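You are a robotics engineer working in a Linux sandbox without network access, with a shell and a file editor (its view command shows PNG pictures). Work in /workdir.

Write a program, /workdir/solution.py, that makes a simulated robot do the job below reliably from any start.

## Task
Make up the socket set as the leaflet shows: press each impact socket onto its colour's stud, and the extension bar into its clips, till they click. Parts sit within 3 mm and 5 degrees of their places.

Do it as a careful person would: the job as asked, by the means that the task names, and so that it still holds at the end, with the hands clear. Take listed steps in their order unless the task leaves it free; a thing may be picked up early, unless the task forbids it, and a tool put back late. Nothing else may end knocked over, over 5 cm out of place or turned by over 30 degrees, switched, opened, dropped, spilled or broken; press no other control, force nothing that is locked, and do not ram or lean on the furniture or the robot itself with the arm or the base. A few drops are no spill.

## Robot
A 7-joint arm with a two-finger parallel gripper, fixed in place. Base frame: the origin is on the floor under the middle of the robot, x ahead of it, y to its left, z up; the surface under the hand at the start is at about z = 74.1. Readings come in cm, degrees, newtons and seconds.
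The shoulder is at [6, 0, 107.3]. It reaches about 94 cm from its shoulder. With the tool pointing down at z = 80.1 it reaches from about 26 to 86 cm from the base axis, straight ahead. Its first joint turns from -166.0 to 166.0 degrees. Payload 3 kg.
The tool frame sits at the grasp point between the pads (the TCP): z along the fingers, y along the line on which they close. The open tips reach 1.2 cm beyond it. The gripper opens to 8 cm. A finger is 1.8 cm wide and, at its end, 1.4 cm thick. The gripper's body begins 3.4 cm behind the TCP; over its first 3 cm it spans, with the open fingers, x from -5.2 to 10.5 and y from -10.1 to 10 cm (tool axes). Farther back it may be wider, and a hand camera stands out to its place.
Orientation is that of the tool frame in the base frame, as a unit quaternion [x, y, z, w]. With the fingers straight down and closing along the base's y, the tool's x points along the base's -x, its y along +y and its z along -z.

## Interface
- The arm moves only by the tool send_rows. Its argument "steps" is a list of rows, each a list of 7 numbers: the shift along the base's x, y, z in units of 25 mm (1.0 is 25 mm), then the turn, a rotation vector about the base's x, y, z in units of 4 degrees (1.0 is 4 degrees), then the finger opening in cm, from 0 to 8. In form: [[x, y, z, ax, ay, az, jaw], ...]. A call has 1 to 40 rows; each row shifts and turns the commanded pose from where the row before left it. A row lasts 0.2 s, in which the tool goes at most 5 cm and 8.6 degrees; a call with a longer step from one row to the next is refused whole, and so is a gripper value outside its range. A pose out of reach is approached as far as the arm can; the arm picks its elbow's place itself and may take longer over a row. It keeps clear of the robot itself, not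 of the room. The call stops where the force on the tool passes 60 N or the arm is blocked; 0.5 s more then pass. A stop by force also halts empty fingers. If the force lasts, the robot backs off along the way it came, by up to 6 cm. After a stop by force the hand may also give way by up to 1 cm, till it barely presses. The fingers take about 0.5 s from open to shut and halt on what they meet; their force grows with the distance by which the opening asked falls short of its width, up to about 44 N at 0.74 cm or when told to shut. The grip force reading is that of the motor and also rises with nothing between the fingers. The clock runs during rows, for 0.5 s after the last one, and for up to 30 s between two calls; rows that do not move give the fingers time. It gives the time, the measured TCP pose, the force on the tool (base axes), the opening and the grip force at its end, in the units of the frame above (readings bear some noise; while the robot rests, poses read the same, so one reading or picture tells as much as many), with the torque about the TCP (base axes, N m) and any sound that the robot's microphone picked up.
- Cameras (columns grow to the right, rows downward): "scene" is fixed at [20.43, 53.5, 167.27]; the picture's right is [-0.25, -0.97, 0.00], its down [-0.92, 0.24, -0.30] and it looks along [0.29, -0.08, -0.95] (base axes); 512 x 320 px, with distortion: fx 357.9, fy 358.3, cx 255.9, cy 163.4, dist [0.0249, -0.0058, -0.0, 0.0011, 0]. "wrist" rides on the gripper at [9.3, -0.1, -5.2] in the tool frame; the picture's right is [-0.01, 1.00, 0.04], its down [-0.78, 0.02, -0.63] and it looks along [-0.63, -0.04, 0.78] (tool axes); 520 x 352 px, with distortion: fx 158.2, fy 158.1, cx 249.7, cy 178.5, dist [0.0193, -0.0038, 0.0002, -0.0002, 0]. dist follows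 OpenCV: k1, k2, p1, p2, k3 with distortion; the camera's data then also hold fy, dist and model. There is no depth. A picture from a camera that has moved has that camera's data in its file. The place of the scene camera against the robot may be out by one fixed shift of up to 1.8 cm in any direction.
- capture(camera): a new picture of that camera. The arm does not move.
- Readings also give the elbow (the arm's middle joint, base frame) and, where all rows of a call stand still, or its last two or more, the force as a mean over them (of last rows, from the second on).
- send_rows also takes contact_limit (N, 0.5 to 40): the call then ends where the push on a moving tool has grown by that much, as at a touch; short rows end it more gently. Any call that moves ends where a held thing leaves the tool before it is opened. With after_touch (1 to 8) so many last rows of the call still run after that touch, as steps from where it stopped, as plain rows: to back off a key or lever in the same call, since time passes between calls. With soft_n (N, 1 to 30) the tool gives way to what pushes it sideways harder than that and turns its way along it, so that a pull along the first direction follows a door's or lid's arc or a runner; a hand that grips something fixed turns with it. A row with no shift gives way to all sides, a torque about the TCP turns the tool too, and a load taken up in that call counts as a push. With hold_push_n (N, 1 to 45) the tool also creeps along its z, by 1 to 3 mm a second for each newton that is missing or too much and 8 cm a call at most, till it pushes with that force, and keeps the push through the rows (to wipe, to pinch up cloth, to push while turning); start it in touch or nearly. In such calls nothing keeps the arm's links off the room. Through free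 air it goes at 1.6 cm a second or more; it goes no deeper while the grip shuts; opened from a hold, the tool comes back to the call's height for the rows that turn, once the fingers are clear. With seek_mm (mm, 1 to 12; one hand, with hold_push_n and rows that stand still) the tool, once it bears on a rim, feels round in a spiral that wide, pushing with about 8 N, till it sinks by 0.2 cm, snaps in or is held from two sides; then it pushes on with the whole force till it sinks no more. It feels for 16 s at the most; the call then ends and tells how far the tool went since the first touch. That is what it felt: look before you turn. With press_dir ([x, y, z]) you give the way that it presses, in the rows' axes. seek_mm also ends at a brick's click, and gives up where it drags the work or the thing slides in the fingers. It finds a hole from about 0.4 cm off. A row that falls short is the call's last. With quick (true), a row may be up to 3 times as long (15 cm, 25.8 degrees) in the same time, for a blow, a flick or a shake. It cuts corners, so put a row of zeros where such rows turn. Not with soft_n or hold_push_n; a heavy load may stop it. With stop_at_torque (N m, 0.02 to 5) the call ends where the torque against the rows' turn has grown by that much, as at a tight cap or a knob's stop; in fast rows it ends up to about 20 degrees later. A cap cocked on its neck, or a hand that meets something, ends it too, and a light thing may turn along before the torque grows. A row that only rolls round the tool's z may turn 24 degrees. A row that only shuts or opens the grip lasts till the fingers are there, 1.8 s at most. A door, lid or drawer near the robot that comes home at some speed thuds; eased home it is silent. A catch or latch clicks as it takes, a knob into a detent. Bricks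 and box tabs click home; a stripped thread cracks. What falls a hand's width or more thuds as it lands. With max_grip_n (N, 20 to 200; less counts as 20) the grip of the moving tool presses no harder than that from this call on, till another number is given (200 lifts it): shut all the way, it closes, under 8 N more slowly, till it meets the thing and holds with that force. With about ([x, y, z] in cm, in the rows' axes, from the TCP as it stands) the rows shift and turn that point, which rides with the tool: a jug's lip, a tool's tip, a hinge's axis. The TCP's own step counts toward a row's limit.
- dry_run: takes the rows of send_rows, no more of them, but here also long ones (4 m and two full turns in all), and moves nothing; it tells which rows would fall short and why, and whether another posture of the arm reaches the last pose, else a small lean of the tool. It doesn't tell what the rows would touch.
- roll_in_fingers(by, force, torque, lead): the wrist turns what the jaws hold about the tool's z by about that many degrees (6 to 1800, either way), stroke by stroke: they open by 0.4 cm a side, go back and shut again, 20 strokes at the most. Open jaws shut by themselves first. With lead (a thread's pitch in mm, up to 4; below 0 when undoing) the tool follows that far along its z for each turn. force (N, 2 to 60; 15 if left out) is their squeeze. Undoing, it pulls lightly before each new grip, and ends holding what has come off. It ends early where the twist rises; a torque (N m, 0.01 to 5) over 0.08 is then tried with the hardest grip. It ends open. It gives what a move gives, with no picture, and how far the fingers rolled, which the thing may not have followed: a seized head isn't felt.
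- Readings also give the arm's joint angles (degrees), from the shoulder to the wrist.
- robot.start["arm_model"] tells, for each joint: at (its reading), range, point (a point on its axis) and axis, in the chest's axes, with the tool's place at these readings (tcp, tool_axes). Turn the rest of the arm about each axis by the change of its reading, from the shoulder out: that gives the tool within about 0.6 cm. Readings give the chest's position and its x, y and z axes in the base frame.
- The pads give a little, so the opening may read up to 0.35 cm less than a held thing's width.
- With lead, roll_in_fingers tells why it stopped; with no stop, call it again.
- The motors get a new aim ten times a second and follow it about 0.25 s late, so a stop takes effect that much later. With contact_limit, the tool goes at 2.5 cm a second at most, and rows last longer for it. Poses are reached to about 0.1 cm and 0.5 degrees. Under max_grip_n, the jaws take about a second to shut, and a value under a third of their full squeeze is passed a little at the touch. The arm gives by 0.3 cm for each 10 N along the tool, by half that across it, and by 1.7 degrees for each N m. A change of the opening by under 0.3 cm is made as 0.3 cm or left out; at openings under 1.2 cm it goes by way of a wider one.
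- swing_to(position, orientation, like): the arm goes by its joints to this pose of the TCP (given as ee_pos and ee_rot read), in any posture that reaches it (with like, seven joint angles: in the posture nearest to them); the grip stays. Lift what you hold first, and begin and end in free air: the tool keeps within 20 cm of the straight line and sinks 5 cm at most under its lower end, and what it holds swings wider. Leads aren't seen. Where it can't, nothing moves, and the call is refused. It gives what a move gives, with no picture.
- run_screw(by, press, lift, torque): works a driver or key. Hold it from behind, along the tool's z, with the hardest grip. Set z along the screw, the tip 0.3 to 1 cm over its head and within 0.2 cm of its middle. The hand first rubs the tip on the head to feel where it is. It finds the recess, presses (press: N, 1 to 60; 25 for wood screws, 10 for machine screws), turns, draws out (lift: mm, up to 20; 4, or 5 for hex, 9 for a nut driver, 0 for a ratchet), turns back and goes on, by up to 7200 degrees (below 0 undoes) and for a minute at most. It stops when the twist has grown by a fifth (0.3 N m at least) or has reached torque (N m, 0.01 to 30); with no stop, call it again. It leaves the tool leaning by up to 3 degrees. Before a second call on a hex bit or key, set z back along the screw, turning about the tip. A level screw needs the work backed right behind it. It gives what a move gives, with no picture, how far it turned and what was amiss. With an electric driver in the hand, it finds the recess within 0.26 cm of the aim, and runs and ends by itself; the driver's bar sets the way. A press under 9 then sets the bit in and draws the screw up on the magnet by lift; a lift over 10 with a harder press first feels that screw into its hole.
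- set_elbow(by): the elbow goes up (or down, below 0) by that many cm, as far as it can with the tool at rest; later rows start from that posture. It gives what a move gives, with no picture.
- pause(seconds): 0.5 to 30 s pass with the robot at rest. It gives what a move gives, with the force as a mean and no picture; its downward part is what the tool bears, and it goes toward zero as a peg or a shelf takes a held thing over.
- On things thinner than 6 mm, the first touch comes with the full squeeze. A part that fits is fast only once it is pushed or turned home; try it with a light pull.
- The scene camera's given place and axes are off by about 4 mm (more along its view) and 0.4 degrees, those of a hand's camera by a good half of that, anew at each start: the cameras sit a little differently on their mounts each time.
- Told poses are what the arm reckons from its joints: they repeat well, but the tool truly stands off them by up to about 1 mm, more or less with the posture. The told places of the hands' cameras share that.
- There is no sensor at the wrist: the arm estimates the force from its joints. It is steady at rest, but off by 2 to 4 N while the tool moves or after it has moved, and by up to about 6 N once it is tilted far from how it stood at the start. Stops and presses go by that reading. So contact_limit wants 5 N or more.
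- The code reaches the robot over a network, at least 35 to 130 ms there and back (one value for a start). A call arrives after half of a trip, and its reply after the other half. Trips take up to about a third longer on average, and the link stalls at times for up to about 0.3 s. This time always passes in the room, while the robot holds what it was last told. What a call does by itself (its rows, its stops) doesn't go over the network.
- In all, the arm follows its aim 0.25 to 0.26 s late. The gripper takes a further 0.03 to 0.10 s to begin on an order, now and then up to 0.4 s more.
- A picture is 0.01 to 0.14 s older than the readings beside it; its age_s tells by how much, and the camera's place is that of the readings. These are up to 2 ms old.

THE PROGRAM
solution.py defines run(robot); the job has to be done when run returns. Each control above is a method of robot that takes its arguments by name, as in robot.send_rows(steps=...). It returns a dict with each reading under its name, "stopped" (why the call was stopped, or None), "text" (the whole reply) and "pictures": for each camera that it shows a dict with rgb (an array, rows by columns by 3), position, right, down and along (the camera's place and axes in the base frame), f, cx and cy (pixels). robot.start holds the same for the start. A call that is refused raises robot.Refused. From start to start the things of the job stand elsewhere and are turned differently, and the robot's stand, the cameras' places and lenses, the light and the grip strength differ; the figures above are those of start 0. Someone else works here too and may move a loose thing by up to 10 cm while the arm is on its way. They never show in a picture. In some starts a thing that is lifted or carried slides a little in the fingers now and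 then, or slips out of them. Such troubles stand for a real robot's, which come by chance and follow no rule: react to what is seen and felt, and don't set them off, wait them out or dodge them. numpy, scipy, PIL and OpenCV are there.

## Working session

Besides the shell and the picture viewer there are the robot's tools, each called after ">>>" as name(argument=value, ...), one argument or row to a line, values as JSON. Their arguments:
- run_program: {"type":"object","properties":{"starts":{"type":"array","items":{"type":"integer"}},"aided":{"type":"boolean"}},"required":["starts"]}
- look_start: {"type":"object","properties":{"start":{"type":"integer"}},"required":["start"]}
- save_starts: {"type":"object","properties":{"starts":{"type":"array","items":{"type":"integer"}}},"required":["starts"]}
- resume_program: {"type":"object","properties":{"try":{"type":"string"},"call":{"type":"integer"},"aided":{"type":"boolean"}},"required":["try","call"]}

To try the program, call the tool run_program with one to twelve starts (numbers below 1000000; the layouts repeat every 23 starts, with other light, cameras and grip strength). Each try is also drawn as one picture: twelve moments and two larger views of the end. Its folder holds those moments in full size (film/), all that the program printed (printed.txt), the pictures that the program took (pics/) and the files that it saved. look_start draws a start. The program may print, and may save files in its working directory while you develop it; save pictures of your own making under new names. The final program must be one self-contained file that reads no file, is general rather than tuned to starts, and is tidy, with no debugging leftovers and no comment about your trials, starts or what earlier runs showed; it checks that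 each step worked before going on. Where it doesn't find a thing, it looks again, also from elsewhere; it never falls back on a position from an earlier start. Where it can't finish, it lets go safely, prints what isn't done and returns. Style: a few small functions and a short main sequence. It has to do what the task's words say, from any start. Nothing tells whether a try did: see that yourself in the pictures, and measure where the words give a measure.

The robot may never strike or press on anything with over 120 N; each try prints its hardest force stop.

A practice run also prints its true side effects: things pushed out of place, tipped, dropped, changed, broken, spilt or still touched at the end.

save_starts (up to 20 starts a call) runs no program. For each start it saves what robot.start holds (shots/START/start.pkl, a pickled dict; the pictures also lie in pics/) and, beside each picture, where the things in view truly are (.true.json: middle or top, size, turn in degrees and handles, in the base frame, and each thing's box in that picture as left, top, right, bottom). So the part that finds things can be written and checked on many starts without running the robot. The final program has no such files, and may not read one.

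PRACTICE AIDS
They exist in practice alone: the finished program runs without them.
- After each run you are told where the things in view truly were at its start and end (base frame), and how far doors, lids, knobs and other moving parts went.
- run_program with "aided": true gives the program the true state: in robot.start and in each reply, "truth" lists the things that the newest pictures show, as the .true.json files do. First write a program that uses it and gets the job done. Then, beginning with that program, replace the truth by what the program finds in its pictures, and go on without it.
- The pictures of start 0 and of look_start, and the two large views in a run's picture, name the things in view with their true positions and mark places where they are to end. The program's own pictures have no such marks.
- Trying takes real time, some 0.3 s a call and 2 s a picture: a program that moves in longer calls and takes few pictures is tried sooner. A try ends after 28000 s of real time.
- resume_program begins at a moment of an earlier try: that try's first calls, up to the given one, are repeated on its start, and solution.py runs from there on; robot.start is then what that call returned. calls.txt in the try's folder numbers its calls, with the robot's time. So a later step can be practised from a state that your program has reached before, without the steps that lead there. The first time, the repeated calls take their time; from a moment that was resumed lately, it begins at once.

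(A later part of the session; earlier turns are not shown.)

>>> run_program(
  starts=[52,53,54,55,56,57,58,59],
  aided=true,
)

```text
start 52: the program ran to its end; ended at 1145 s after 874 calls; force stops 0; side effects: none; picture: runs/041_start52/film.png
truly, at the start (base frame, cm): socket holder middle [63.6, 10.3, 76.2], turned -87.0 degrees; fifteen-millimetre impact socket middle [38.1, 0.1, 75.7], turned 155.0 degrees; seventeen-millimetre impact socket middle [63.7, 36.3, 76.5], turned -134.0 degrees; nineteen-millimetre impact socket middle [79.5, -15.1, 75.8], turned -99.0 degrees; twenty-one-millimetre impact socket middle [68.2, 45.2, 76.8], turned 99.0 degrees; twenty-two-millimetre impact socket middle [72.8, 41.9, 77.1], turned -81.0 degrees; twenty-four-millimetre impact socket middle [44.9, 5.9, 76.4], turned -135.0 degrees; twenty-seven-millimetre impact socket middle [50.2, 21.0, 76.4], turned 139.0 degrees; thirty-millimetre impact socket middle [36.5, -10.1, 76.4], turned 9.0 degrees; long extension bar middle [54.2, -12.5, 76.3], turned -25.0 degrees; socket set parts board middle [61.2, 41.6, 74.9], turned -90.0 degrees; socket set parts board middle [61.8, -13.1, 75.6], turned -95.0 degrees
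truly, at the end (base frame, cm): socket holder middle [62.3, 9.9, 76.2], turned -86.0 degrees; fifteen-millimetre impact socket middle [61.4, 17.9, 77.6], turned -177.0 degrees; seventeen-millimetre impact socket middle [61.8, 12.6, 77.6], turned -177.0 degrees; nineteen-millimetre impact socket middle [62.1, 7.2, 77.6], turned -179.0 degrees; twenty-one-millimetre impact socket middle [62.4, 1.8, 77.6], turned -87.0 degrees; twenty-two-millimetre impact socket middle [66.8, 18.3, 77.6], turned -86.0 degrees; twenty-four-millimetre impact socket middle [67.1, 12.9, 77.7], turned -177.0 degrees; twenty-seven-millimetre impact socket middle [67.5, 7.5, 77.7], turned 93.0 degrees; thirty-millimetre impact socket middle [67.8, 2.2, 77.7], turned 94.0 degrees; long extension bar middle [56.9, 9.6, 77.3], turned -86.0 degrees; socket set parts board middle [61.8, -13.1, 75.6], turned -95.0 degrees; leaflet middle [88.4, 11.2, 87.8], turned -94.0 degrees; socket set parts board middle [61.2, 41.7, 74.9], turned -90.0 degrees
All eight sockets and the extension bar have clicked home.
203:slip 430:noentry 78.45

start 53: the program ran to its end; ended at 946 s after 676 calls; force stops 0; side effects: none; picture: runs/041_start53/film.png
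truly, at the start (base frame, cm): socket holder middle [61.2, 9.5, 75.1], turned -73.0 degrees; fifteen-millimetre impact socket middle [65.2, -18.4, 75.4], turned 169.0 degrees; seventeen-millimetre impact socket middle [70.6, 27.7, 75.4], turned -131.0 degrees; nineteen-millimetre impact socket middle [64.8, -26.2, 74.7], turned 177.0 degrees; twenty-one-millimetre impact socket middle [60.5, 37.2, 75.7], turned -39.0 degrees; twenty-two-millimetre impact socket middle [77.5, -0.7, 75.2], turned 111.0 degrees; twenty-four-millimetre impact socket middle [89.0, -17.3, 75.3], turned 108.0 degrees; twenty-seven-millimetre impact socket middle [45.3, 34.5, 76.2], turned -145.0 degrees; thirty-millimetre impact socket middle [76.5, -18.5, 76.2], turned -128.0 degrees; long extension bar middle [56.2, -14.6, 75.2], turned -28.0 degrees; socket set parts board middle [64.0, -13.8, 74.5], turned -85.0 degrees
truly, at the end (base frame, cm): socket holder middle [61.2, 9.5, 75.1], turned -73.0 degrees; fifteen-millimetre impact socket middle [58.4, 17.4, 76.6], turned -164.0 degrees; seventeen-millimetre impact socket middle [60.0, 12.0, 76.6], turned 18.0 degrees; nineteen-millimetre impact socket middle [54.8, 34.6, 76.1], turned -119.0 degrees; twenty-one-millimetre impact socket middle [63.3, 1.5, 76.6], turned -76.0 degrees; twenty-two-millimetre impact socket middle [63.7, 19.0, 76.6], turned 108.0 degrees; twenty-four-millimetre impact socket middle [65.3, 13.7, 76.7], turned -165.0 degrees; twenty-seven-millimetre impact socket middle [67.0, 8.4, 76.7], turned -162.0 degrees; thirty-millimetre impact socket middle [68.6, 3.1, 76.7], turned -74.0 degrees; long extension bar middle [56.2, -14.6, 75.2], turned -28.0 degrees; socket set parts board middle [64.0, -13.8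, 74.5], turned -85.0 degrees
Stopped: the 19 mm socket was not found. Not fitted: 19 mm socket, extension bar.
508:miss 19 533:survey 542:miss 19 560:miss 19 569:miss 19

start 54: the program ran to its end; ended at 1067 s after 756 calls; force stops 1, the hardest at 60 N; side effects: none; picture: runs/041_start54/film.png
truly, at the start (base frame, cm): socket holder middle [62.8, -0.9, 75.0], turned -178.0 degrees; fifteen-millimetre impact socket middle [58.4, 12.8, 75.3], turned -23.0 degrees; seventeen-millimetre impact socket middle [82.5, 14.4, 74.4], turned -2.0 degrees; nineteen-millimetre impact socket middle [69.5, -13.7, 74.6], turned -61.0 degrees; twenty-one-millimetre impact socket middle [78.5, 28.0, 74.7], turned -160.0 degrees; twenty-two-millimetre impact socket middle [69.9, -21.5, 76.0], turned 123.0 degrees; twenty-four-millimetre impact socket middle [58.4, -14.4, 75.2], turned 145.0 degrees; twenty-seven-millimetre impact socket middle [78.6, -3.2, 75.2], turned -122.0 degrees; thirty-millimetre impact socket middle [47.3, 20.4, 76.1], turned 4.0 degrees; long extension bar middle [67.2, 19.1, 75.7], turned 95.0 degrees; socket set parts board middle [58.9, 18.3, 74.3], turned 95.0 degrees; pump crank middle [50.0, 47.1, 77.2], turned -84.0 degrees; shaft cap middle [58.9, 42.1, 74.8], turned -84.0 degrees
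truly, at the end (base frame, cm): socket holder middle [62.9, -0.9, 75.0], turned -178.0 degrees; fifteen-millimetre impact socket middle [71.5, -0.2, 76.5], turned -178.0 degrees; seventeen-millimetre impact socket middle [65.8, -0.4, 76.5], turned -178.0 degrees; nineteen-millimetre impact socket middle [60.0, -0.6, 76.5], turned -88.0 degrees; twenty-one-millimetre impact socket middle [54.2, -0.8, 76.5], turned -88.0 degrees; twenty-two-millimetre impact socket middle [71.7, -6.0, 76.5], turned -177.0 degrees; twenty-four-millimetre impact socket middle [66.0, -6.2, 76.6], turned -178.0 degrees; twenty-seven-millimetre impact socket middle [60.2, -6.4, 76.6], turned -178.0 degrees; thirty-millimetre impact socket middle [54.4, -6.6, 76.6], turned 2.0 degrees; long extension bar middle [62.7, 4.8, 76.2], turned -178.0 degrees; socket set parts board middle [58.9, 18.3, 74.3], turned 95.0 degrees
All eight sockets and the extension bar have clicked home.
152:slip 534:slip 584:STOP passed its limit at 60 N (th

start 55: the program ran to its end; ended at 1168 s after 817 calls; force stops 0; side effects: none; picture: runs/041_start55/film.png
truly, at the start (base frame, cm): socket holder middle [68.0, -9.9, 76.0], turned -94.0 degrees; fifteen-millimetre impact socket middle [75.7, -28.9, 76.4], turned -160.0 degrees; seventeen-millimetre impact socket middle [54.6, 8.3, 76.4], turned 24.0 degrees; nineteen-millimetre impact socket middle [60.4, -39.7, 76.5], turned -74.0 degrees; twenty-one-millimetre impact socket middle [59.5, 15.0, 76.7], turned -179.0 degrees; twenty-two-millimetre impact socket middle [70.8, 26.9, 76.1], turned -146.0 degrees; twenty-four-millimetre impact socket middle [82.8, -35.7, 76.2], turned -155.0 degrees; twenty-seven-millimetre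 impact socket middle [65.1, 16.2, 77.1], turned -67.0 degrees; thirty-millimetre impact socket middle [60.8, -47.9, 76.2], turned 1.0 degrees; long extension bar middle [54.8, -32.5, 76.7], turned -96.0 degrees; socket set parts board middle [63.3, -33.3, 75.3], turned -96.0 degrees
truly, at the end (base frame, cm): socket holder middle [67.9, -9.8, 76.0], turned -94.0 degrees; fifteen-millimetre impact socket middle [68.1, -0.9, 77.6], turned -6.0 degrees; seventeen-millimetre impact socket middle [67.7, -6.8, 77.6], turned 178.0 degrees; nineteen-millimetre impact socket middle [67.3, -12.8, 77.6], turned -5.0 degrees; twenty-one-millimetre impact socket middle [66.9, -18.7, 77.6], turned 178.0 degrees; twenty-two-millimetre impact socket middle [74.1, -1.3, 77.6], turned 174.0 degrees; twenty-four-millimetre impact socket middle [73.7, -7.2, 77.7], turned -92.0 degrees; twenty-seven-millimetre impact socket middle [73.3, -13.2, 77.7], turned -94.0 degrees; thirty-millimetre impact socket middle [72.9, -19.1, 77.7], turned -3.0 degrees; long extension bar middle [62.0, -9.4, 77.2], turned -94.0 degrees; socket set parts board middle [66.2, 14.3, 74.6], turned -98.0 degrees; socket set parts board middle [63.2, -33.3, 75.3], turned -96.0 degrees
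All eight sockets and the extension bar have clicked home.
225:slip 652:slip

start 56: the program ran to its end; ended at 1040 s after 767 calls; force stops 0; side effects: none; picture: runs/041_start56/film.png
truly, at the start (base frame, cm): socket holder middle [68.2, 11.2, 75.9], turned -93.0 degrees; fifteen-millimetre impact socket middle [77.6, -16.5, 76.2], turned 99.0 degrees; seventeen-millimetre impact socket middle [51.6, 11.4, 75.3], turned 14.0 degrees; nineteen-millimetre impact socket middle [50.7, 2.5, 75.5], turned -15.0 degrees; twenty-one-millimetre impact socket middle [78.1, 34.0, 76.5], turned 179.0 degrees; twenty-two-millimetre impact socket middle [44.5, 12.2, 76.0], turned 30.0 degrees; twenty-four-millimetre impact socket middle [91.6, -15.1, 76.1], turned 12.0 degrees; twenty-seven-millimetre impact socket middle [59.5, 47.4, 76.1], turned 120.0 degrees; thirty-millimetre impact socket middle [41.4, -6.7, 76.1], turned -17.0 degrees; long extension bar middle [59.8, -13.5, 76.6], turned -87.0 degrees; socket set parts board middle [68.4, -13.1, 75.2], turned -87.0 degrees
truly, at the end (base frame, cm): socket holder middle [68.2, 11.2, 75.9], turned -93.0 degrees; fifteen-millimetre impact socket middle [68.3, 20.2, 77.5], turned -91.0 degrees; seventeen-millimetre impact socket middle [68.0, 14.2, 77.4], turned 176.0 degrees; nineteen-millimetre impact socket middle [67.7, 8.3, 77.5], turned 176.0 degrees; twenty-one-millimetre impact socket middle [67.4, 2.3, 77.4], turned 176.0 degrees; twenty-two-millimetre impact socket middle [74.2, 19.9, 77.4], turned -2.0 degrees; twenty-four-millimetre impact socket middle [73.9, 13.9, 77.5], turned 88.0 degrees; twenty-seven-millimetre impact socket middle [73.6, 8.0, 77.5], turned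 88.0 degrees; thirty-millimetre impact socket middle [73.3, 2.0, 77.5], turned -4.0 degrees; long extension bar middle [62.3, 11.5, 77.1], turned -92.0 degrees; socket set parts board middle [68.4, -13.1, 75.2], turned -87.0 degrees; socket set parts board middle [64.9, 34.8, 74.5], turned -86.0 degrees
All eight sockets and the extension bar have clicked home.

start 57: the program ran to its end; ended at 1283 s after 914 calls; force stops 0; side effects: none; picture: runs/041_start57/film.png
truly, at the start (base frame, cm): socket holder middle [66.7, -10.0, 74.9], turned -99.0 degrees; fifteen-millimetre impact socket middle [54.6, -25.0, 75.2], turned -179.0 degrees; seventeen-millimetre impact socket middle [57.8, 12.8, 75.2], turned -31.0 degrees; nineteen-millimetre impact socket middle [51.6, -17.7, 74.5], turned -95.0 degrees; twenty-one-millimetre impact socket middle [55.0, 8.1, 75.5], turned -40.0 degrees; twenty-two-millimetre impact socket middle [71.2, 16.0, 75.9], turned -26.0 degrees; twenty-four-millimetre impact socket middle [48.3, -8.2, 75.1], turned -106.0 degrees; twenty-seven-millimetre impact socket middle [68.1, 20.3, 76.0], turned 149.0 degrees; thirty-millimetre impact socket middle [59.6, -44.0, 75.1], turned 30.0 degrees; long extension bar middle [48.5, -30.8, 75.6], turned -95.0 degrees; socket set parts board middle [56.6, -31.5, 74.3], turned -95.0 degrees
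truly, at the end (base frame, cm): socket holder middle [65.9, -10.0, 74.9], turned -100.0 degrees; fifteen-millimetre impact socket middle [66.9, -1.6, 76.3], turned 171.0 degrees; seventeen-millimetre impact socket middle [66.0, -7.2, 76.4], turned 170.0 degrees; nineteen-millimetre impact socket middle [65.0, -12.8, 76.3], turned -101.0 degrees; twenty-one-millimetre impact socket middle [64.1, -18.3, 76.3], turned -96.0 degrees; twenty-two-millimetre impact socket middle [72.5, -2.6, 76.3], turned -8.0 degrees; twenty-four-millimetre impact socket middle [71.5, -8.1, 76.4], turned -101.0 degrees; twenty-seven-millimetre impact socket middle [70.6, -13.7, 76.4], turned 170.0 degrees; thirty-millimetre impact socket middle [69.6, -19.2, 76.4], turned 80.0 degrees; long extension bar middle [60.3, -9.1, 76.1], turned -100.0 degrees; socket set parts board middle [56.5, -31.5, 74.3], turned -95.0 degrees; socket set parts board middle [65.7, 13.4, 73.6], turned -106.0 degrees
All eight sockets and the extension bar have clicked home.
354:slip 354:heard thud 495:slip 636:slip 647:miss 19 661:posture 672:survey 692:slip 716:nopick 19 731:REFUSED swing_to 732:REACH 747:slip 747:heard thud 909:press_home ex True True

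start 58: the program ran to its end; ended at 1045 s after 712 calls; force stops 0; side effects: none; picture: runs/041_start58/film.png
truly, at the start (base frame, cm): socket holder middle [35.9, 52.3, 76.4], turned 61.0 degrees; fifteen-millimetre impact socket middle [26.4, 78.9, 76.8], turned 44.0 degrees; seventeen-millimetre impact socket middle [44.9, 69.5, 75.9], turned 1.0 degrees; nineteen-millimetre impact socket middle [78.3, 49.3, 76.0], turned -114.0 degrees; twenty-one-millimetre impact socket middle [17.2, 75.1, 77.1], turned -32.0 degrees; twenty-two-millimetre impact socket middle [50.7, 37.2, 77.4], turned 60.0 degrees; twenty-four-millimetre impact socket middle [76.7, 35.8, 76.6], turned 29.0 degrees; twenty-seven-millimetre impact socket middle [56.7, 46.9, 77.6], turned -52.0 degrees; thirty-millimetre impact socket middle [27.7, 71.0, 77.6], turned -75.0 degrees; long extension bar middle [33.0, 80.7, 77.1], turned 128.0 degrees
truly, at the end (base frame, cm): socket holder middle [35.9, 52.3, 76.4], turned 61.0 degrees; fifteen-millimetre impact socket middle [31.9, 44.3, 78.0], turned 150.0 degrees; seventeen-millimetre impact socket middle [34.8, 49.5, 78.0], turned -30.0 degrees; nineteen-millimetre impact socket middle [37.8, 54.7, 78.1], turned -30.0 degrees; twenty-one-millimetre impact socket middle [40.7, 59.9, 78.0], turned -29.0 degrees; twenty-two-millimetre impact socket middle [26.7, 47.2, 78.1], turned 60.0 degrees; twenty-four-millimetre impact socket middle [29.6, 52.4, 78.2], turned -119.0 degrees; twenty-seven-millimetre impact socket middle [32.6, 57.6, 78.1], turned -30.0 degrees; thirty-millimetre impact socket middle [35.5, 62.9, 78.2], turned -30.0 degrees; long extension bar middle [41.2, 49.4, 77.7], turned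 60.0 degrees; socket set parts board middle [55.9, 40.2, 75.0], turned 142.0 degrees
All eight sockets and the extension bar have clicked home.
59:slip 80:slip 104:slip 104:heard thud 290:slip 363:slip

start 59: the program ran to its end; ended at 1307 s after 925 calls; force stops 1, the hardest at 60 N; side effects: none; picture: runs/041_start59/film.png
truly, at the start (base frame, cm): socket holder middle [38.1, -28.2, 75.4], turned -53.0 degrees; fifteen-millimetre impact socket middle [55.8, -50.2, 74.9], turned 43.0 degrees; seventeen-millimetre impact socket middle [66.8, -19.0, 75.7], turned 149.0 degrees; nineteen-millimetre impact socket middle [29.0, -81.3, 75.0], turned 25.0 degrees; twenty-one-millimetre impact socket middle [50.8, -52.8, 75.2], turned 46.0 degrees; twenty-two-millimetre impact socket middle [75.5, -37.4, 75.5], turned 133.0 degrees; twenty-four-millimetre impact socket middle [22.6, -32.7, 75.6], turned 180.0 degrees; twenty-seven-millimetre impact socket middle [76.6, -19.9, 75.6], turned -106.0 degrees; thirty-millimetre impact socket middle [24.4, -62.2, 76.1], turned -167.0 degrees; long extension bar middle [27.4, -51.4, 75.5], turned -73.0 degrees; socket set parts board middle [32.7, -57.5, 74.8], turned -135.0 degrees
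truly, at the end (base frame, cm): socket holder middle [38.0, -28.2, 75.4], turned -53.0 degrees; fifteen-millimetre impact socket middle [32.9, -22.0, 76.8], turned -54.0 degrees; seventeen-millimetre impact socket middle [36.1, -26.3, 76.8], turned -144.0 degrees; nineteen-millimetre impact socket middle [39.4, -30.6, 76.8], turned -54.0 degrees; twenty-one-millimetre impact socket middle [42.6, -34.9, 76.8], turned 127.0 degrees; twenty-two-millimetre impact socket middle [37.2, -18.7, 76.8], turned 128.0 degrees; twenty-four-millimetre impact socket middle [40.4, -23.0, 76.9], turned -143.0 degrees; twenty-seven-millimetre impact socket middle [43.7, -27.4, 76.9], turned -143.0 degrees; thirty-millimetre impact socket middle [46.9, -31.7, 76.9], turned -142.0 degrees; long extension bar middle [33.7, -31.5, 76.5], turned -53.0 degrees; socket set parts board middle [32.7, -57.4, 74.8], turned -135.0 degrees; socket set parts board middle [61.1, -23.6, 74.1], turned -161.0 degrees
All eight sockets and the extension bar have clicked home.
48:nopick 24 244:noentry 77.97 468:miss 15 605:slip 844:STOP passed its limit at 60 N (th
```

```bash
cd /workdir && wc -l src/*.py && ls
```

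```text
   17 src/00_head.py
   86 src/10_geometry.py
   80 src/20_kit.py
  158 src/30_arm.py
  115 src/40_view.py
  108 src/50_edges.py
  102 src/52_holder.py
  208 src/54_parts.py
  178 src/60_bench.py
  259 src/70_plan.py
  155 src/80_job.py
  244 src/85_handle.py
   16 src/90_main.py
 1726 total
dev
pics
runs
shots
solution.py
src
start0
v
```

```bash
cd /workdir && cat src/20_kit.py src/54_parts.py
```

```text
# ---------------------------------------------------------------- the kit
# Nominal measures; the kit's actual scale is measured on the holder. The holder's frame
# lies in the middle of its top, x along the rows, y toward the row of large sockets.

Colour = namedtuple("Colour", "hue spread saturation")
WHITE = Colour(0, 180, 0)
SOCKETS = {  # by size in mm, in the leaflet's order: radius, length, stud's x and y, colour
    24: (1.72, 4.0, -2.9, 5.4, Colour(88, 32, 0.42)),  # green
    22: (1.58, 3.8, -8.7, 5.4, Colour(1, 11, 0.8)),  # orange
    30: (2.12, 4.0, 8.7, 5.4, Colour(-47, 20, 0.27)),  # pink
    27: (1.92, 4.0, 2.9, 5.4, Colour(-93, 28, 0.27)),  # purple
    17: (1.25, 3.8, -2.9, -0.4, Colour(27, 12, 0.8)),  # yellow
    15: (1.22, 3.8, -8.7, -0.4, WHITE),
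    21: (1.51, 3.8, 8.7, -0.4, Colour(183, 25, 0.4)),  # blue
    19: (1.38, 3.8, 2.9, -0.4, Colour(-25, 15, 0.65)),  # red
}
TABLE_COLOUR = Colour(110, 55, 0.08)
BOARD_COLOUR = Colour(9, 15, 0.22)
DISC_MARGIN = 0.33  # a stud's coloured disc is this much wider than its socket
PLATE = np.array([23.7, 16.8, 1.45])
STUD_HEIGHT = 1.3
SQUARE = 0.65  # half the width of a stud, and of a square hole
BOARD_HEIGHT = 0.92
BAND = np.array([1.94, 3.18])  # the edges of a socket's coloured band, from the end with the square hole
BAR_SECTIONS = [(1.2, -7.0, -4.6), (0.8, -4.6, 5.7), (0.66, 5.7, 7.0)]  # radius, from, to
BAR_SEAT = np.array([0, -5.8, 1.6])
HOLDER_BOXES = ([((0, 0, -PLATE[2] / 2), PLATE / 2)]  # middles and half sizes
                + [((x, -5.8, 1.1), (0.6, 1.3, 1.1)) for x in (-2.5, 2.5)]
                + [((x, y, 0), (SQUARE, SQUARE, STUD_HEIGHT)) for _, _, x, y, _ in SOCKETS.values()])


def solid_gap(*gaps):
    """Signed distance from a solid, given the distances from its crossed slabs."""
    outside = np.sqrt(sum(np.maximum(gap, 0) ** 2 for gap in gaps))
    return outside + np.minimum(np.maximum.reduce(gaps), 0)


class Part:
    """A socket or the bar. Its frame lies in its middle: z points away from the end with
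    the square hole, x at one of that hole's flats."""

    def __init__(self, name, sections, ends, seat, colour=None, band=None):
        self.name, self.sections, self.seat, self.colour, self.band = name, sections, seat, colour, band
        self.ends = ends  # the polygon on each end: number of flats, and half the width across them
        self.is_socket = colour is not None
        self.radius, self.length = sections[:, 0].max(), 2 * sections[-1, 2]
        self.thickness = 2 * np.median(sections[:, 0])  # where it is gripped
        self.pose = None  # where it is thought to lie
        self.leads = []  # other poses at which it seemed to show, the likeliest first
        self.misses, self.failed_grasps = 0, []  # since it was last in the fingers
        self.clicked = False

    def gap(self, pose, points):
        local = apply(inv(pose), points)
        out, z = norm(local[..., :2]), local[..., 2]
        return np.minimum.reduce([solid_gap(out - radius, np.maximum(low - z, z - high))
                                  for radius, low, high in self.sections])

    def hull(self):
        return np.vstack([radius * ring(np.arange(0, 360, 30)) + z * Z
                          for radius, low, high in self.sections for z in np.linspace(low, high, 4)])

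    def width(self, grip):
        """How far apart the fingers stand when it has this pose between them."""
        return self.length if abs(grip[1, 2]) > 0.7 else self.thickness

    def rest_height(self, axis):
        """How high its middle is over its lowest point."""
        return max(radius * norm(axis[:2]) - min(low * axis[2], high * axis[2])
                   for radius, low, high in self.sections)


def make_parts(scale):
    square = (4, scale * SQUARE)
    sockets = [Part(f"{size} mm socket", scale * np.array([(radius, -length / 2, length / 2)]),
                    (square, (6, scale * size / 20)), shift(scale * np.array([x, y, length / 2])),
                    colour, scale * (BAND - length / 2))
               for size, (radius, length, x, y, colour) in SOCKETS.items()]
    bar = Part("extension bar", scale * np.array(BAR_SECTIONS), (square, square), frame(scale * BAR_SEAT, X))
    return sockets + [bar]
# ---------------------------------------------------------------- finding the parts


def facing_points(view, middles, axes):
    """A function that lays points (toward the eye, sideways, along the axis) on each of these cylinders."""
    toward = view.eye - middles
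    toward = unit(toward - axes * np.sum(toward * axes, -1, keepdims=True))
    frames = np.stack([toward, np.cross(axes, toward), axes], 1)
    return lambda points: view.project(middles[:, None] + points @ frames)


def hoops(radius, heights, degrees):
    return np.vstack([radius * ring(np.array(degrees)) + height * Z for height in heights])


def rate_socket(view, part, middles, axes):
    """From 0 to 1, how well the view shows this socket at each of these places:
    a band of its colour on a body that is darker than the band and than the ground."""
    place, radius, length = facing_points(view, middles, axes), part.radius, part.length
    near = np.where(np.sum((view.eye - middles) * axes, -1) > 0, 1, -1)[:, None, None] * Z + X + Y
    low, high = part.band
    band, above, below = (place(hoops(radius, heights, range(-56, 57, 28)))
                          for heights in ([low + 0.3, high - 0.3], [high + 0.38], [low - 0.35, -0.43 * length]))
    inside, outside = (place(near * np.vstack([
        hoops(radius + out, [-0.4 * length, 0, 0.4 * length], (-88, 88)),
        hoops(radius + out, [length / 2 + max(out, 0)], range(100, 261, 40)),
        hoops(radius + max(out, 0), [-length / 2 - out], range(-60, 61, 40))])) for out in (-0.22, 0.3))
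    likeness = view.likeness(part.colour)
    light = known_mean(sample(view.value, band), 0.1) + 1e-3
    stands_out = np.maximum(ramp(sample(view.value, outside) / sample(view.value, inside), 1.0, 1.5),
                            ramp(sample(view.ground, outside) - sample(view.ground, inside), 0, 0.7))
    score = known_mean(sample(likeness, band)) * known_mean(stands_out, 0.7) ** 2
    score *= known_mean(ramp(sample(view.value, inside), 0.6, 0.3)) * np.where(axes[:, 2] < -0.5, 0.6, 1)
    end = place(near * np.vstack([hoops(share * radius, [length / 2], range(0, 360, 60)) for share in (0.5, 0.85)]))
    as_light = sample(view.value, end) / (known_mean(sample(view.value, outside), 0.1)[:, None] + 1e-3)
    score *= known_mean(1 - sample(view.ground, end) * ramp(as_light, 0.5, 0.8), 0.2)
    for wall in (above, below):
        share = sample(view.value, wall) / light[:, None]
        unlike = ramp(share, 0.9, 0.4) if part.colour == WHITE else 1 - sample(likeness, wall) * ramp(share, 0.4, 0.9)
        score *= 0.1 + 0.9 * known_mean(unlike)
    return score * (ramp(light, 0.2, 0.4) if part.colour == WHITE else ramp(light, 0.08, 0.14))


def rate_bar(view, part, middles, axes):
    """From 0 to 1, how well the view shows the bar at each of these places: grey, and unlike what is beside it."""
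    place, score = facing_points(view, middles, axes), 1
    (thick, start, neck), (shaft, _, _), (tip, _, end) = part.sections
    for radius, heights, outward in ((thick, np.linspace(start + 0.4, neck - 0.3, 3), None),
                                     (shaft, np.linspace(neck + 1.1, 0, 4), None),
                                     (tip, np.linspace(1.5, end - 0.5, 5), None),
                                     (thick, [start + 0.4], -Z), (tip, [end - 0.4], Z)):
        inner = hoops(0.6 * radius, heights, (-90, 90))
        outer = hoops(radius + 0.5, heights, (-90, 90)) if outward is None else inner + (0.6 + radius / 2) * outward
        inner, outer = place(inner), place(outer)
        lighter = np.log(sample(view.value, inner) / sample(view.value, outer))
        unlike = (ramp(norm(sample(view.tint, inner) - sample(view.tint, outer)), 0.04, 0.25)
                  + ramp(sample(view.ground, outer) - sample(view.ground, inner), 0.1, 0.8)
                  + 0.7 * ramp(lighter, 0.05, 0.45) + 0.5 * ramp(-lighter, 0.1, 0.6))
        grey = sample(view.likeness(WHITE), inner) * ramp(sample(view.value, inner), 0.1, 0.22)
        score = score * (0.1 + 0.9 * known_mean(grey * np.minimum(unlike, 1), 0.3)) ** (1 if outward is None else 0.4)
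    return score


def rate(views, part, middles, axes):
    scores = [(rate_socket if part.is_socket else rate_bar)(view, part, middles, axes) for view in views]
    return np.prod(np.maximum(scores, 1e-6), 0) ** (1 / len(views))


def seed_rays(view, part, height, near, within):
    """Rays through the pixels that look most like the part's band or shaft, where they pass near that place."""
    size = int(view.focal[0] * part.radius / max(view.eye[2] - height, 8)) // 2 * 2 + 3
    if part.is_socket:
        darkest = cv2.erode(np.nan_to_num(view.value, nan=1), np.ones((size + 2, size + 2)))
        promise = view.likeness(part.colour) * ramp(view.value / darkest, 1, 4) * ramp(darkest, 0.5, 0.25)
        promise = np.nan_to_num(promise * ramp(view.value, 0.08, 0.5 if part.colour == WHITE else 0.2))
    else:
        grey = np.nan_to_num(view.likeness(WHITE) * (1 - view.ground) * ramp(view.value, 0.1, 0.3))
        promise = grey - cv2.blur(grey, (4 * size + 1,) * 2)
    promise = cv2.GaussianBlur(promise, (0, 0), size / 5)
    rows, columns = np.nonzero((promise == cv2.dilate(promise, np.ones((size, size)))) & (promise > 0.04))
    rays = view.rays(np.stack([columns, rows], 1)[np.argsort(-promise[rows, columns])])
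    spots = view.eye + rays * (height - view.eye[2]) / np.minimum(rays[:, 2:], -0.01)
    return rays[norm((spots - near)[:, :2]) < within][:150]


def improve(views, part, middles, axes):
    """Hill-climb from each of these places; gives the scores, middles and axes reached."""
    random, rows = np.random.default_rng(0), np.arange(len(middles))
    for spread in (0.6, 0.5, 0.35, 0.25, 0.15):
        moves, tilts = random.normal(0, spread, (2, 40, 3)) * np.linspace(0, 1.5, 40)[:, None]
        middles, axes = middles[:, None] + moves * [1, 1, 0.3], unit(axes[:, None] + tilts * [1, 1, 0.3] / part.length)
        scores = rate(views, part, middles.reshape(-1, 3), axes.reshape(-1, 3)).reshape(len(rows), -1)
        scores, middles, axes = (values[rows, scores.argmax(1)] for values in (scores, middles, axes))
    return scores, middles, axes


def spot_part(view, part, ground, near, within, count=4):
    """The likeliest (score, pose) of the part, lying or standing a little over that ground height near a place."""
    ground += 0.45 if part.is_socket else 1
    rays = seed_rays(view, part, ground + 2, near, within)[:, None]
    if part.is_socket:
        axes = np.vstack([Z, -Z, ring(np.arange(0, 360, 20))])
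        seen = part.band.mean() * axes - part.radius * unit(rays - axes * np.sum(rays * axes, -1, keepdims=True))
    else:
        axes = np.repeat(ring(np.arange(0, 360, 6)), 9, 0)
        seen = axes * np.tile(np.linspace(-6, 4, 9), 60)[:, None] + 0 * rays
    heights = ground + np.array([part.rest_height(axis) for axis in axes]) + seen[..., 2]
    middles = view.eye + rays * ((heights - view.eye[2]) / rays[..., 2])[..., None] - seen
    if not len(rays):
        return []
    scores = rate([view], part, middles.reshape(-1, 3), np.tile(axes, (len(rays), 1))).reshape(len(rays), -1)
    seeds = np.argsort(-scores.max(1))[:3 * count, None]
    ways = np.c_[np.argsort(-scores, 1)[seeds[:, 0], :3], 0 * seeds]  # the best three, and the first
    scores, middles, axes = improve([view], part, middles[seeds, ways].reshape(-1, 3), axes[ways.ravel()])
    found = []
    for i in np.argsort(-scores):
        if all(norm(middles[i] - pose[:3, 3]) > 1.5 or axes[i] @ pose[:3, 2] < 0.7 for _, pose in found):
            found.append((scores[i], frame(middles[i], axes[i])))
    return found[:count]


def fit_part(views, part, pose, reaches, spread, blockers=(), rolled=False):
    """The pose, near this one, at which the part's outline lies on the edges, and the share of it that does in
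    each view. The spread tells how far it may be off: along the base's x, y and z, and in swing, lean and roll."""
    level = frame(pose[:3, 3], pose[:3, 2])
    shapes = {view: part_outline(part, apply(inv(pose), view.eye), rolled) for view in views}

    def placed(values):
        return shift(values[:3]) @ level @ turn(values[3:]) @ inv(level) @ pose

    blur, lightness = (0.9, 0.4) if part.is_socket else (1.4, 0.12)  # the shiny bar shows mostly by its colour
    values, on_edge = fit_outline(views, lambda values, view: carry(placed(values), [shapes[view]]), np.zeros(6),
                                  reaches, lambda values: values / spread, blur, blockers=blockers, lightness=lightness)
    return placed(values), on_edge


def find_roll(views, part, pose):
    """The pose, rolled round the part's axis as the polygons on its ends and the numbers on a socket show.
    A number is printed at each corner of the square hole."""
    rolls, around = np.arange(0, 180, 2), np.arange(0, 360, 2)
    merit = np.zeros(len(rolls))
    for view in views:
        eye = apply(inv(pose), view.eye)
        for end, shape in zip((-part.length / 2, part.length / 2), part.ends):
            openness = unit(eye - end * Z)[2] * np.sign(end)
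            if openness > 0.2:
                outlines = np.concatenate([carry(pose @ turn(roll * Z), [polygon(*shape, end)]) for roll in rolls])
                contrast = contrast_across(view, outlines, np.arange(-2, 2.1, 0.5), 1)[2][:, 4]
                strength = known_mean(np.sqrt(contrast).reshape(len(rolls), -1))
                merit += openness * (strength - strength.mean()) / (strength.mean() + 0.02)
        if part.is_socket:
            wall = hoops(part.radius, part.length * np.linspace(-0.37, -0.14, 8), around)
            ink = np.log(view.read(view.value, apply(pose, wall)).reshape(8, -1).max(0))
            weight = np.isfinite(ink) * ramp(np.sum(unit(eye - wall[:len(around)]) * ring(around), 1), 0.25, 0.8)
            numbers = ramp(abs(wrap(around - rolls[:, None] - 45, 90)) * np.radians(part.radius) / part.ends[0][1], 1.15, 0.85)
            shading = np.c_[np.ones(len(around)), ring(around)[:, :2]] * weight[:, None]
            flatten = (np.eye(len(around)) - shading @ np.linalg.pinv(shading)) * weight
            merit += weight.max() * unit(numbers @ flatten.T) @ unit(flatten @ np.nan_to_num(ink))
    return pose @ turn(rolls[merit.argmax()] * Z)


def measure_part(views, part, pose, blockers=(), reach=0.5, spread=(1, 1, 0.4, 15, 15, 10)):
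    """The part's exact pose near this one, and the share of its outline that each view bears out."""
    for reaches in ((reach, 0.7 * reach), (0.3, 0.2)):
        pose, _ = fit_part(views, part, pose, reaches, spread, blockers)
    pose, sight = find_roll(views, part, pose), unit(pose[:3, 3] - views[0].eye)
    fits = [fit_part(views, part, shift(depth * sight) @ pose, (0.17, 0.14, 0.12), spread, blockers, rolled=True)
            for depth in ((0, -0.5, 0.5) if len(views) == 1 else (0,))]
    return max(fits, key=lambda fit: fit[1].sum())


def gather_leads(bench, views, part):
    """The poses at which these distant views seem to show the part, the likeliest first."""
    hits = [(score, pose, index) for index, view in enumerate(views)
            for score, pose in spot_part(view, part, bench.table, bench.holder[:3, 3], 70)
            if bench.has_room(part, pose, -1)]
    if not hits:
        return []
    scores, poses, sources = map(np.array, zip(*hits))
    near = norm(poses[:, None, :2, 3] - poses[:, :2, 3]) < 2
    support = sum((near * scores * (sources == source)).max(1) for source in set(sources)) + scores / 100
    leads = []
    for i in np.argsort(-support):
        if support[i] > 0.04 and all(norm((poses[i] - lead)[:2, 3]) > 6 for lead in leads):
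            leads.append(poses[i])
    return leads[:4]


def identify(bench, views, part, guess, within=14):
    """The (merit, pose) of the part near the guessed pose, as all of these close views bear it out."""
    near = guess[:3, 3]
    grounds = [bench.table] + [bench.holder[2, 3]] * int(bench.holder_gap(near) < 4)
    glimpses = sorted(((score, pose, view) for view, ground in product(views, grounds)
                       for score, pose in spot_part(view, part, ground, near, within, 3)), key=first)
    starts = [(near, guess[:3, 2])]
    for _, pose, view in glimpses[-5:]:
        sight = view.eye - pose[:3, 3]
        middles = pose[:3, 3] + np.arange(-1.5, 3, 0.25)[:, None] * sight / sight[2] * (len(views) > 1)
        for axis in (pose[:3, 2], -pose[:3, 2]):
            starts.append((middles[rate(views, part, middles, np.tile(axis, (len(middles), 1))).argmax()], axis))
    scores, middles, axes = improve(views, part, *map(np.array, zip(*starts)))
    best = 0, guess
    for i in np.argsort(-scores)[:3]:
        if scores[i] > max(0.03, scores.max() / 3):
            pose, shares = measure_part(views, part, frame(middles[i], axes[i]), bench.placed(part))
            score = rate(views, part, pose[None, :3, 3], pose[None, :3, 2])[0]
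            best = max(best, (score * shares.min() ** 3 * bench.has_room(part, pose), pose), key=first)
    return best
```

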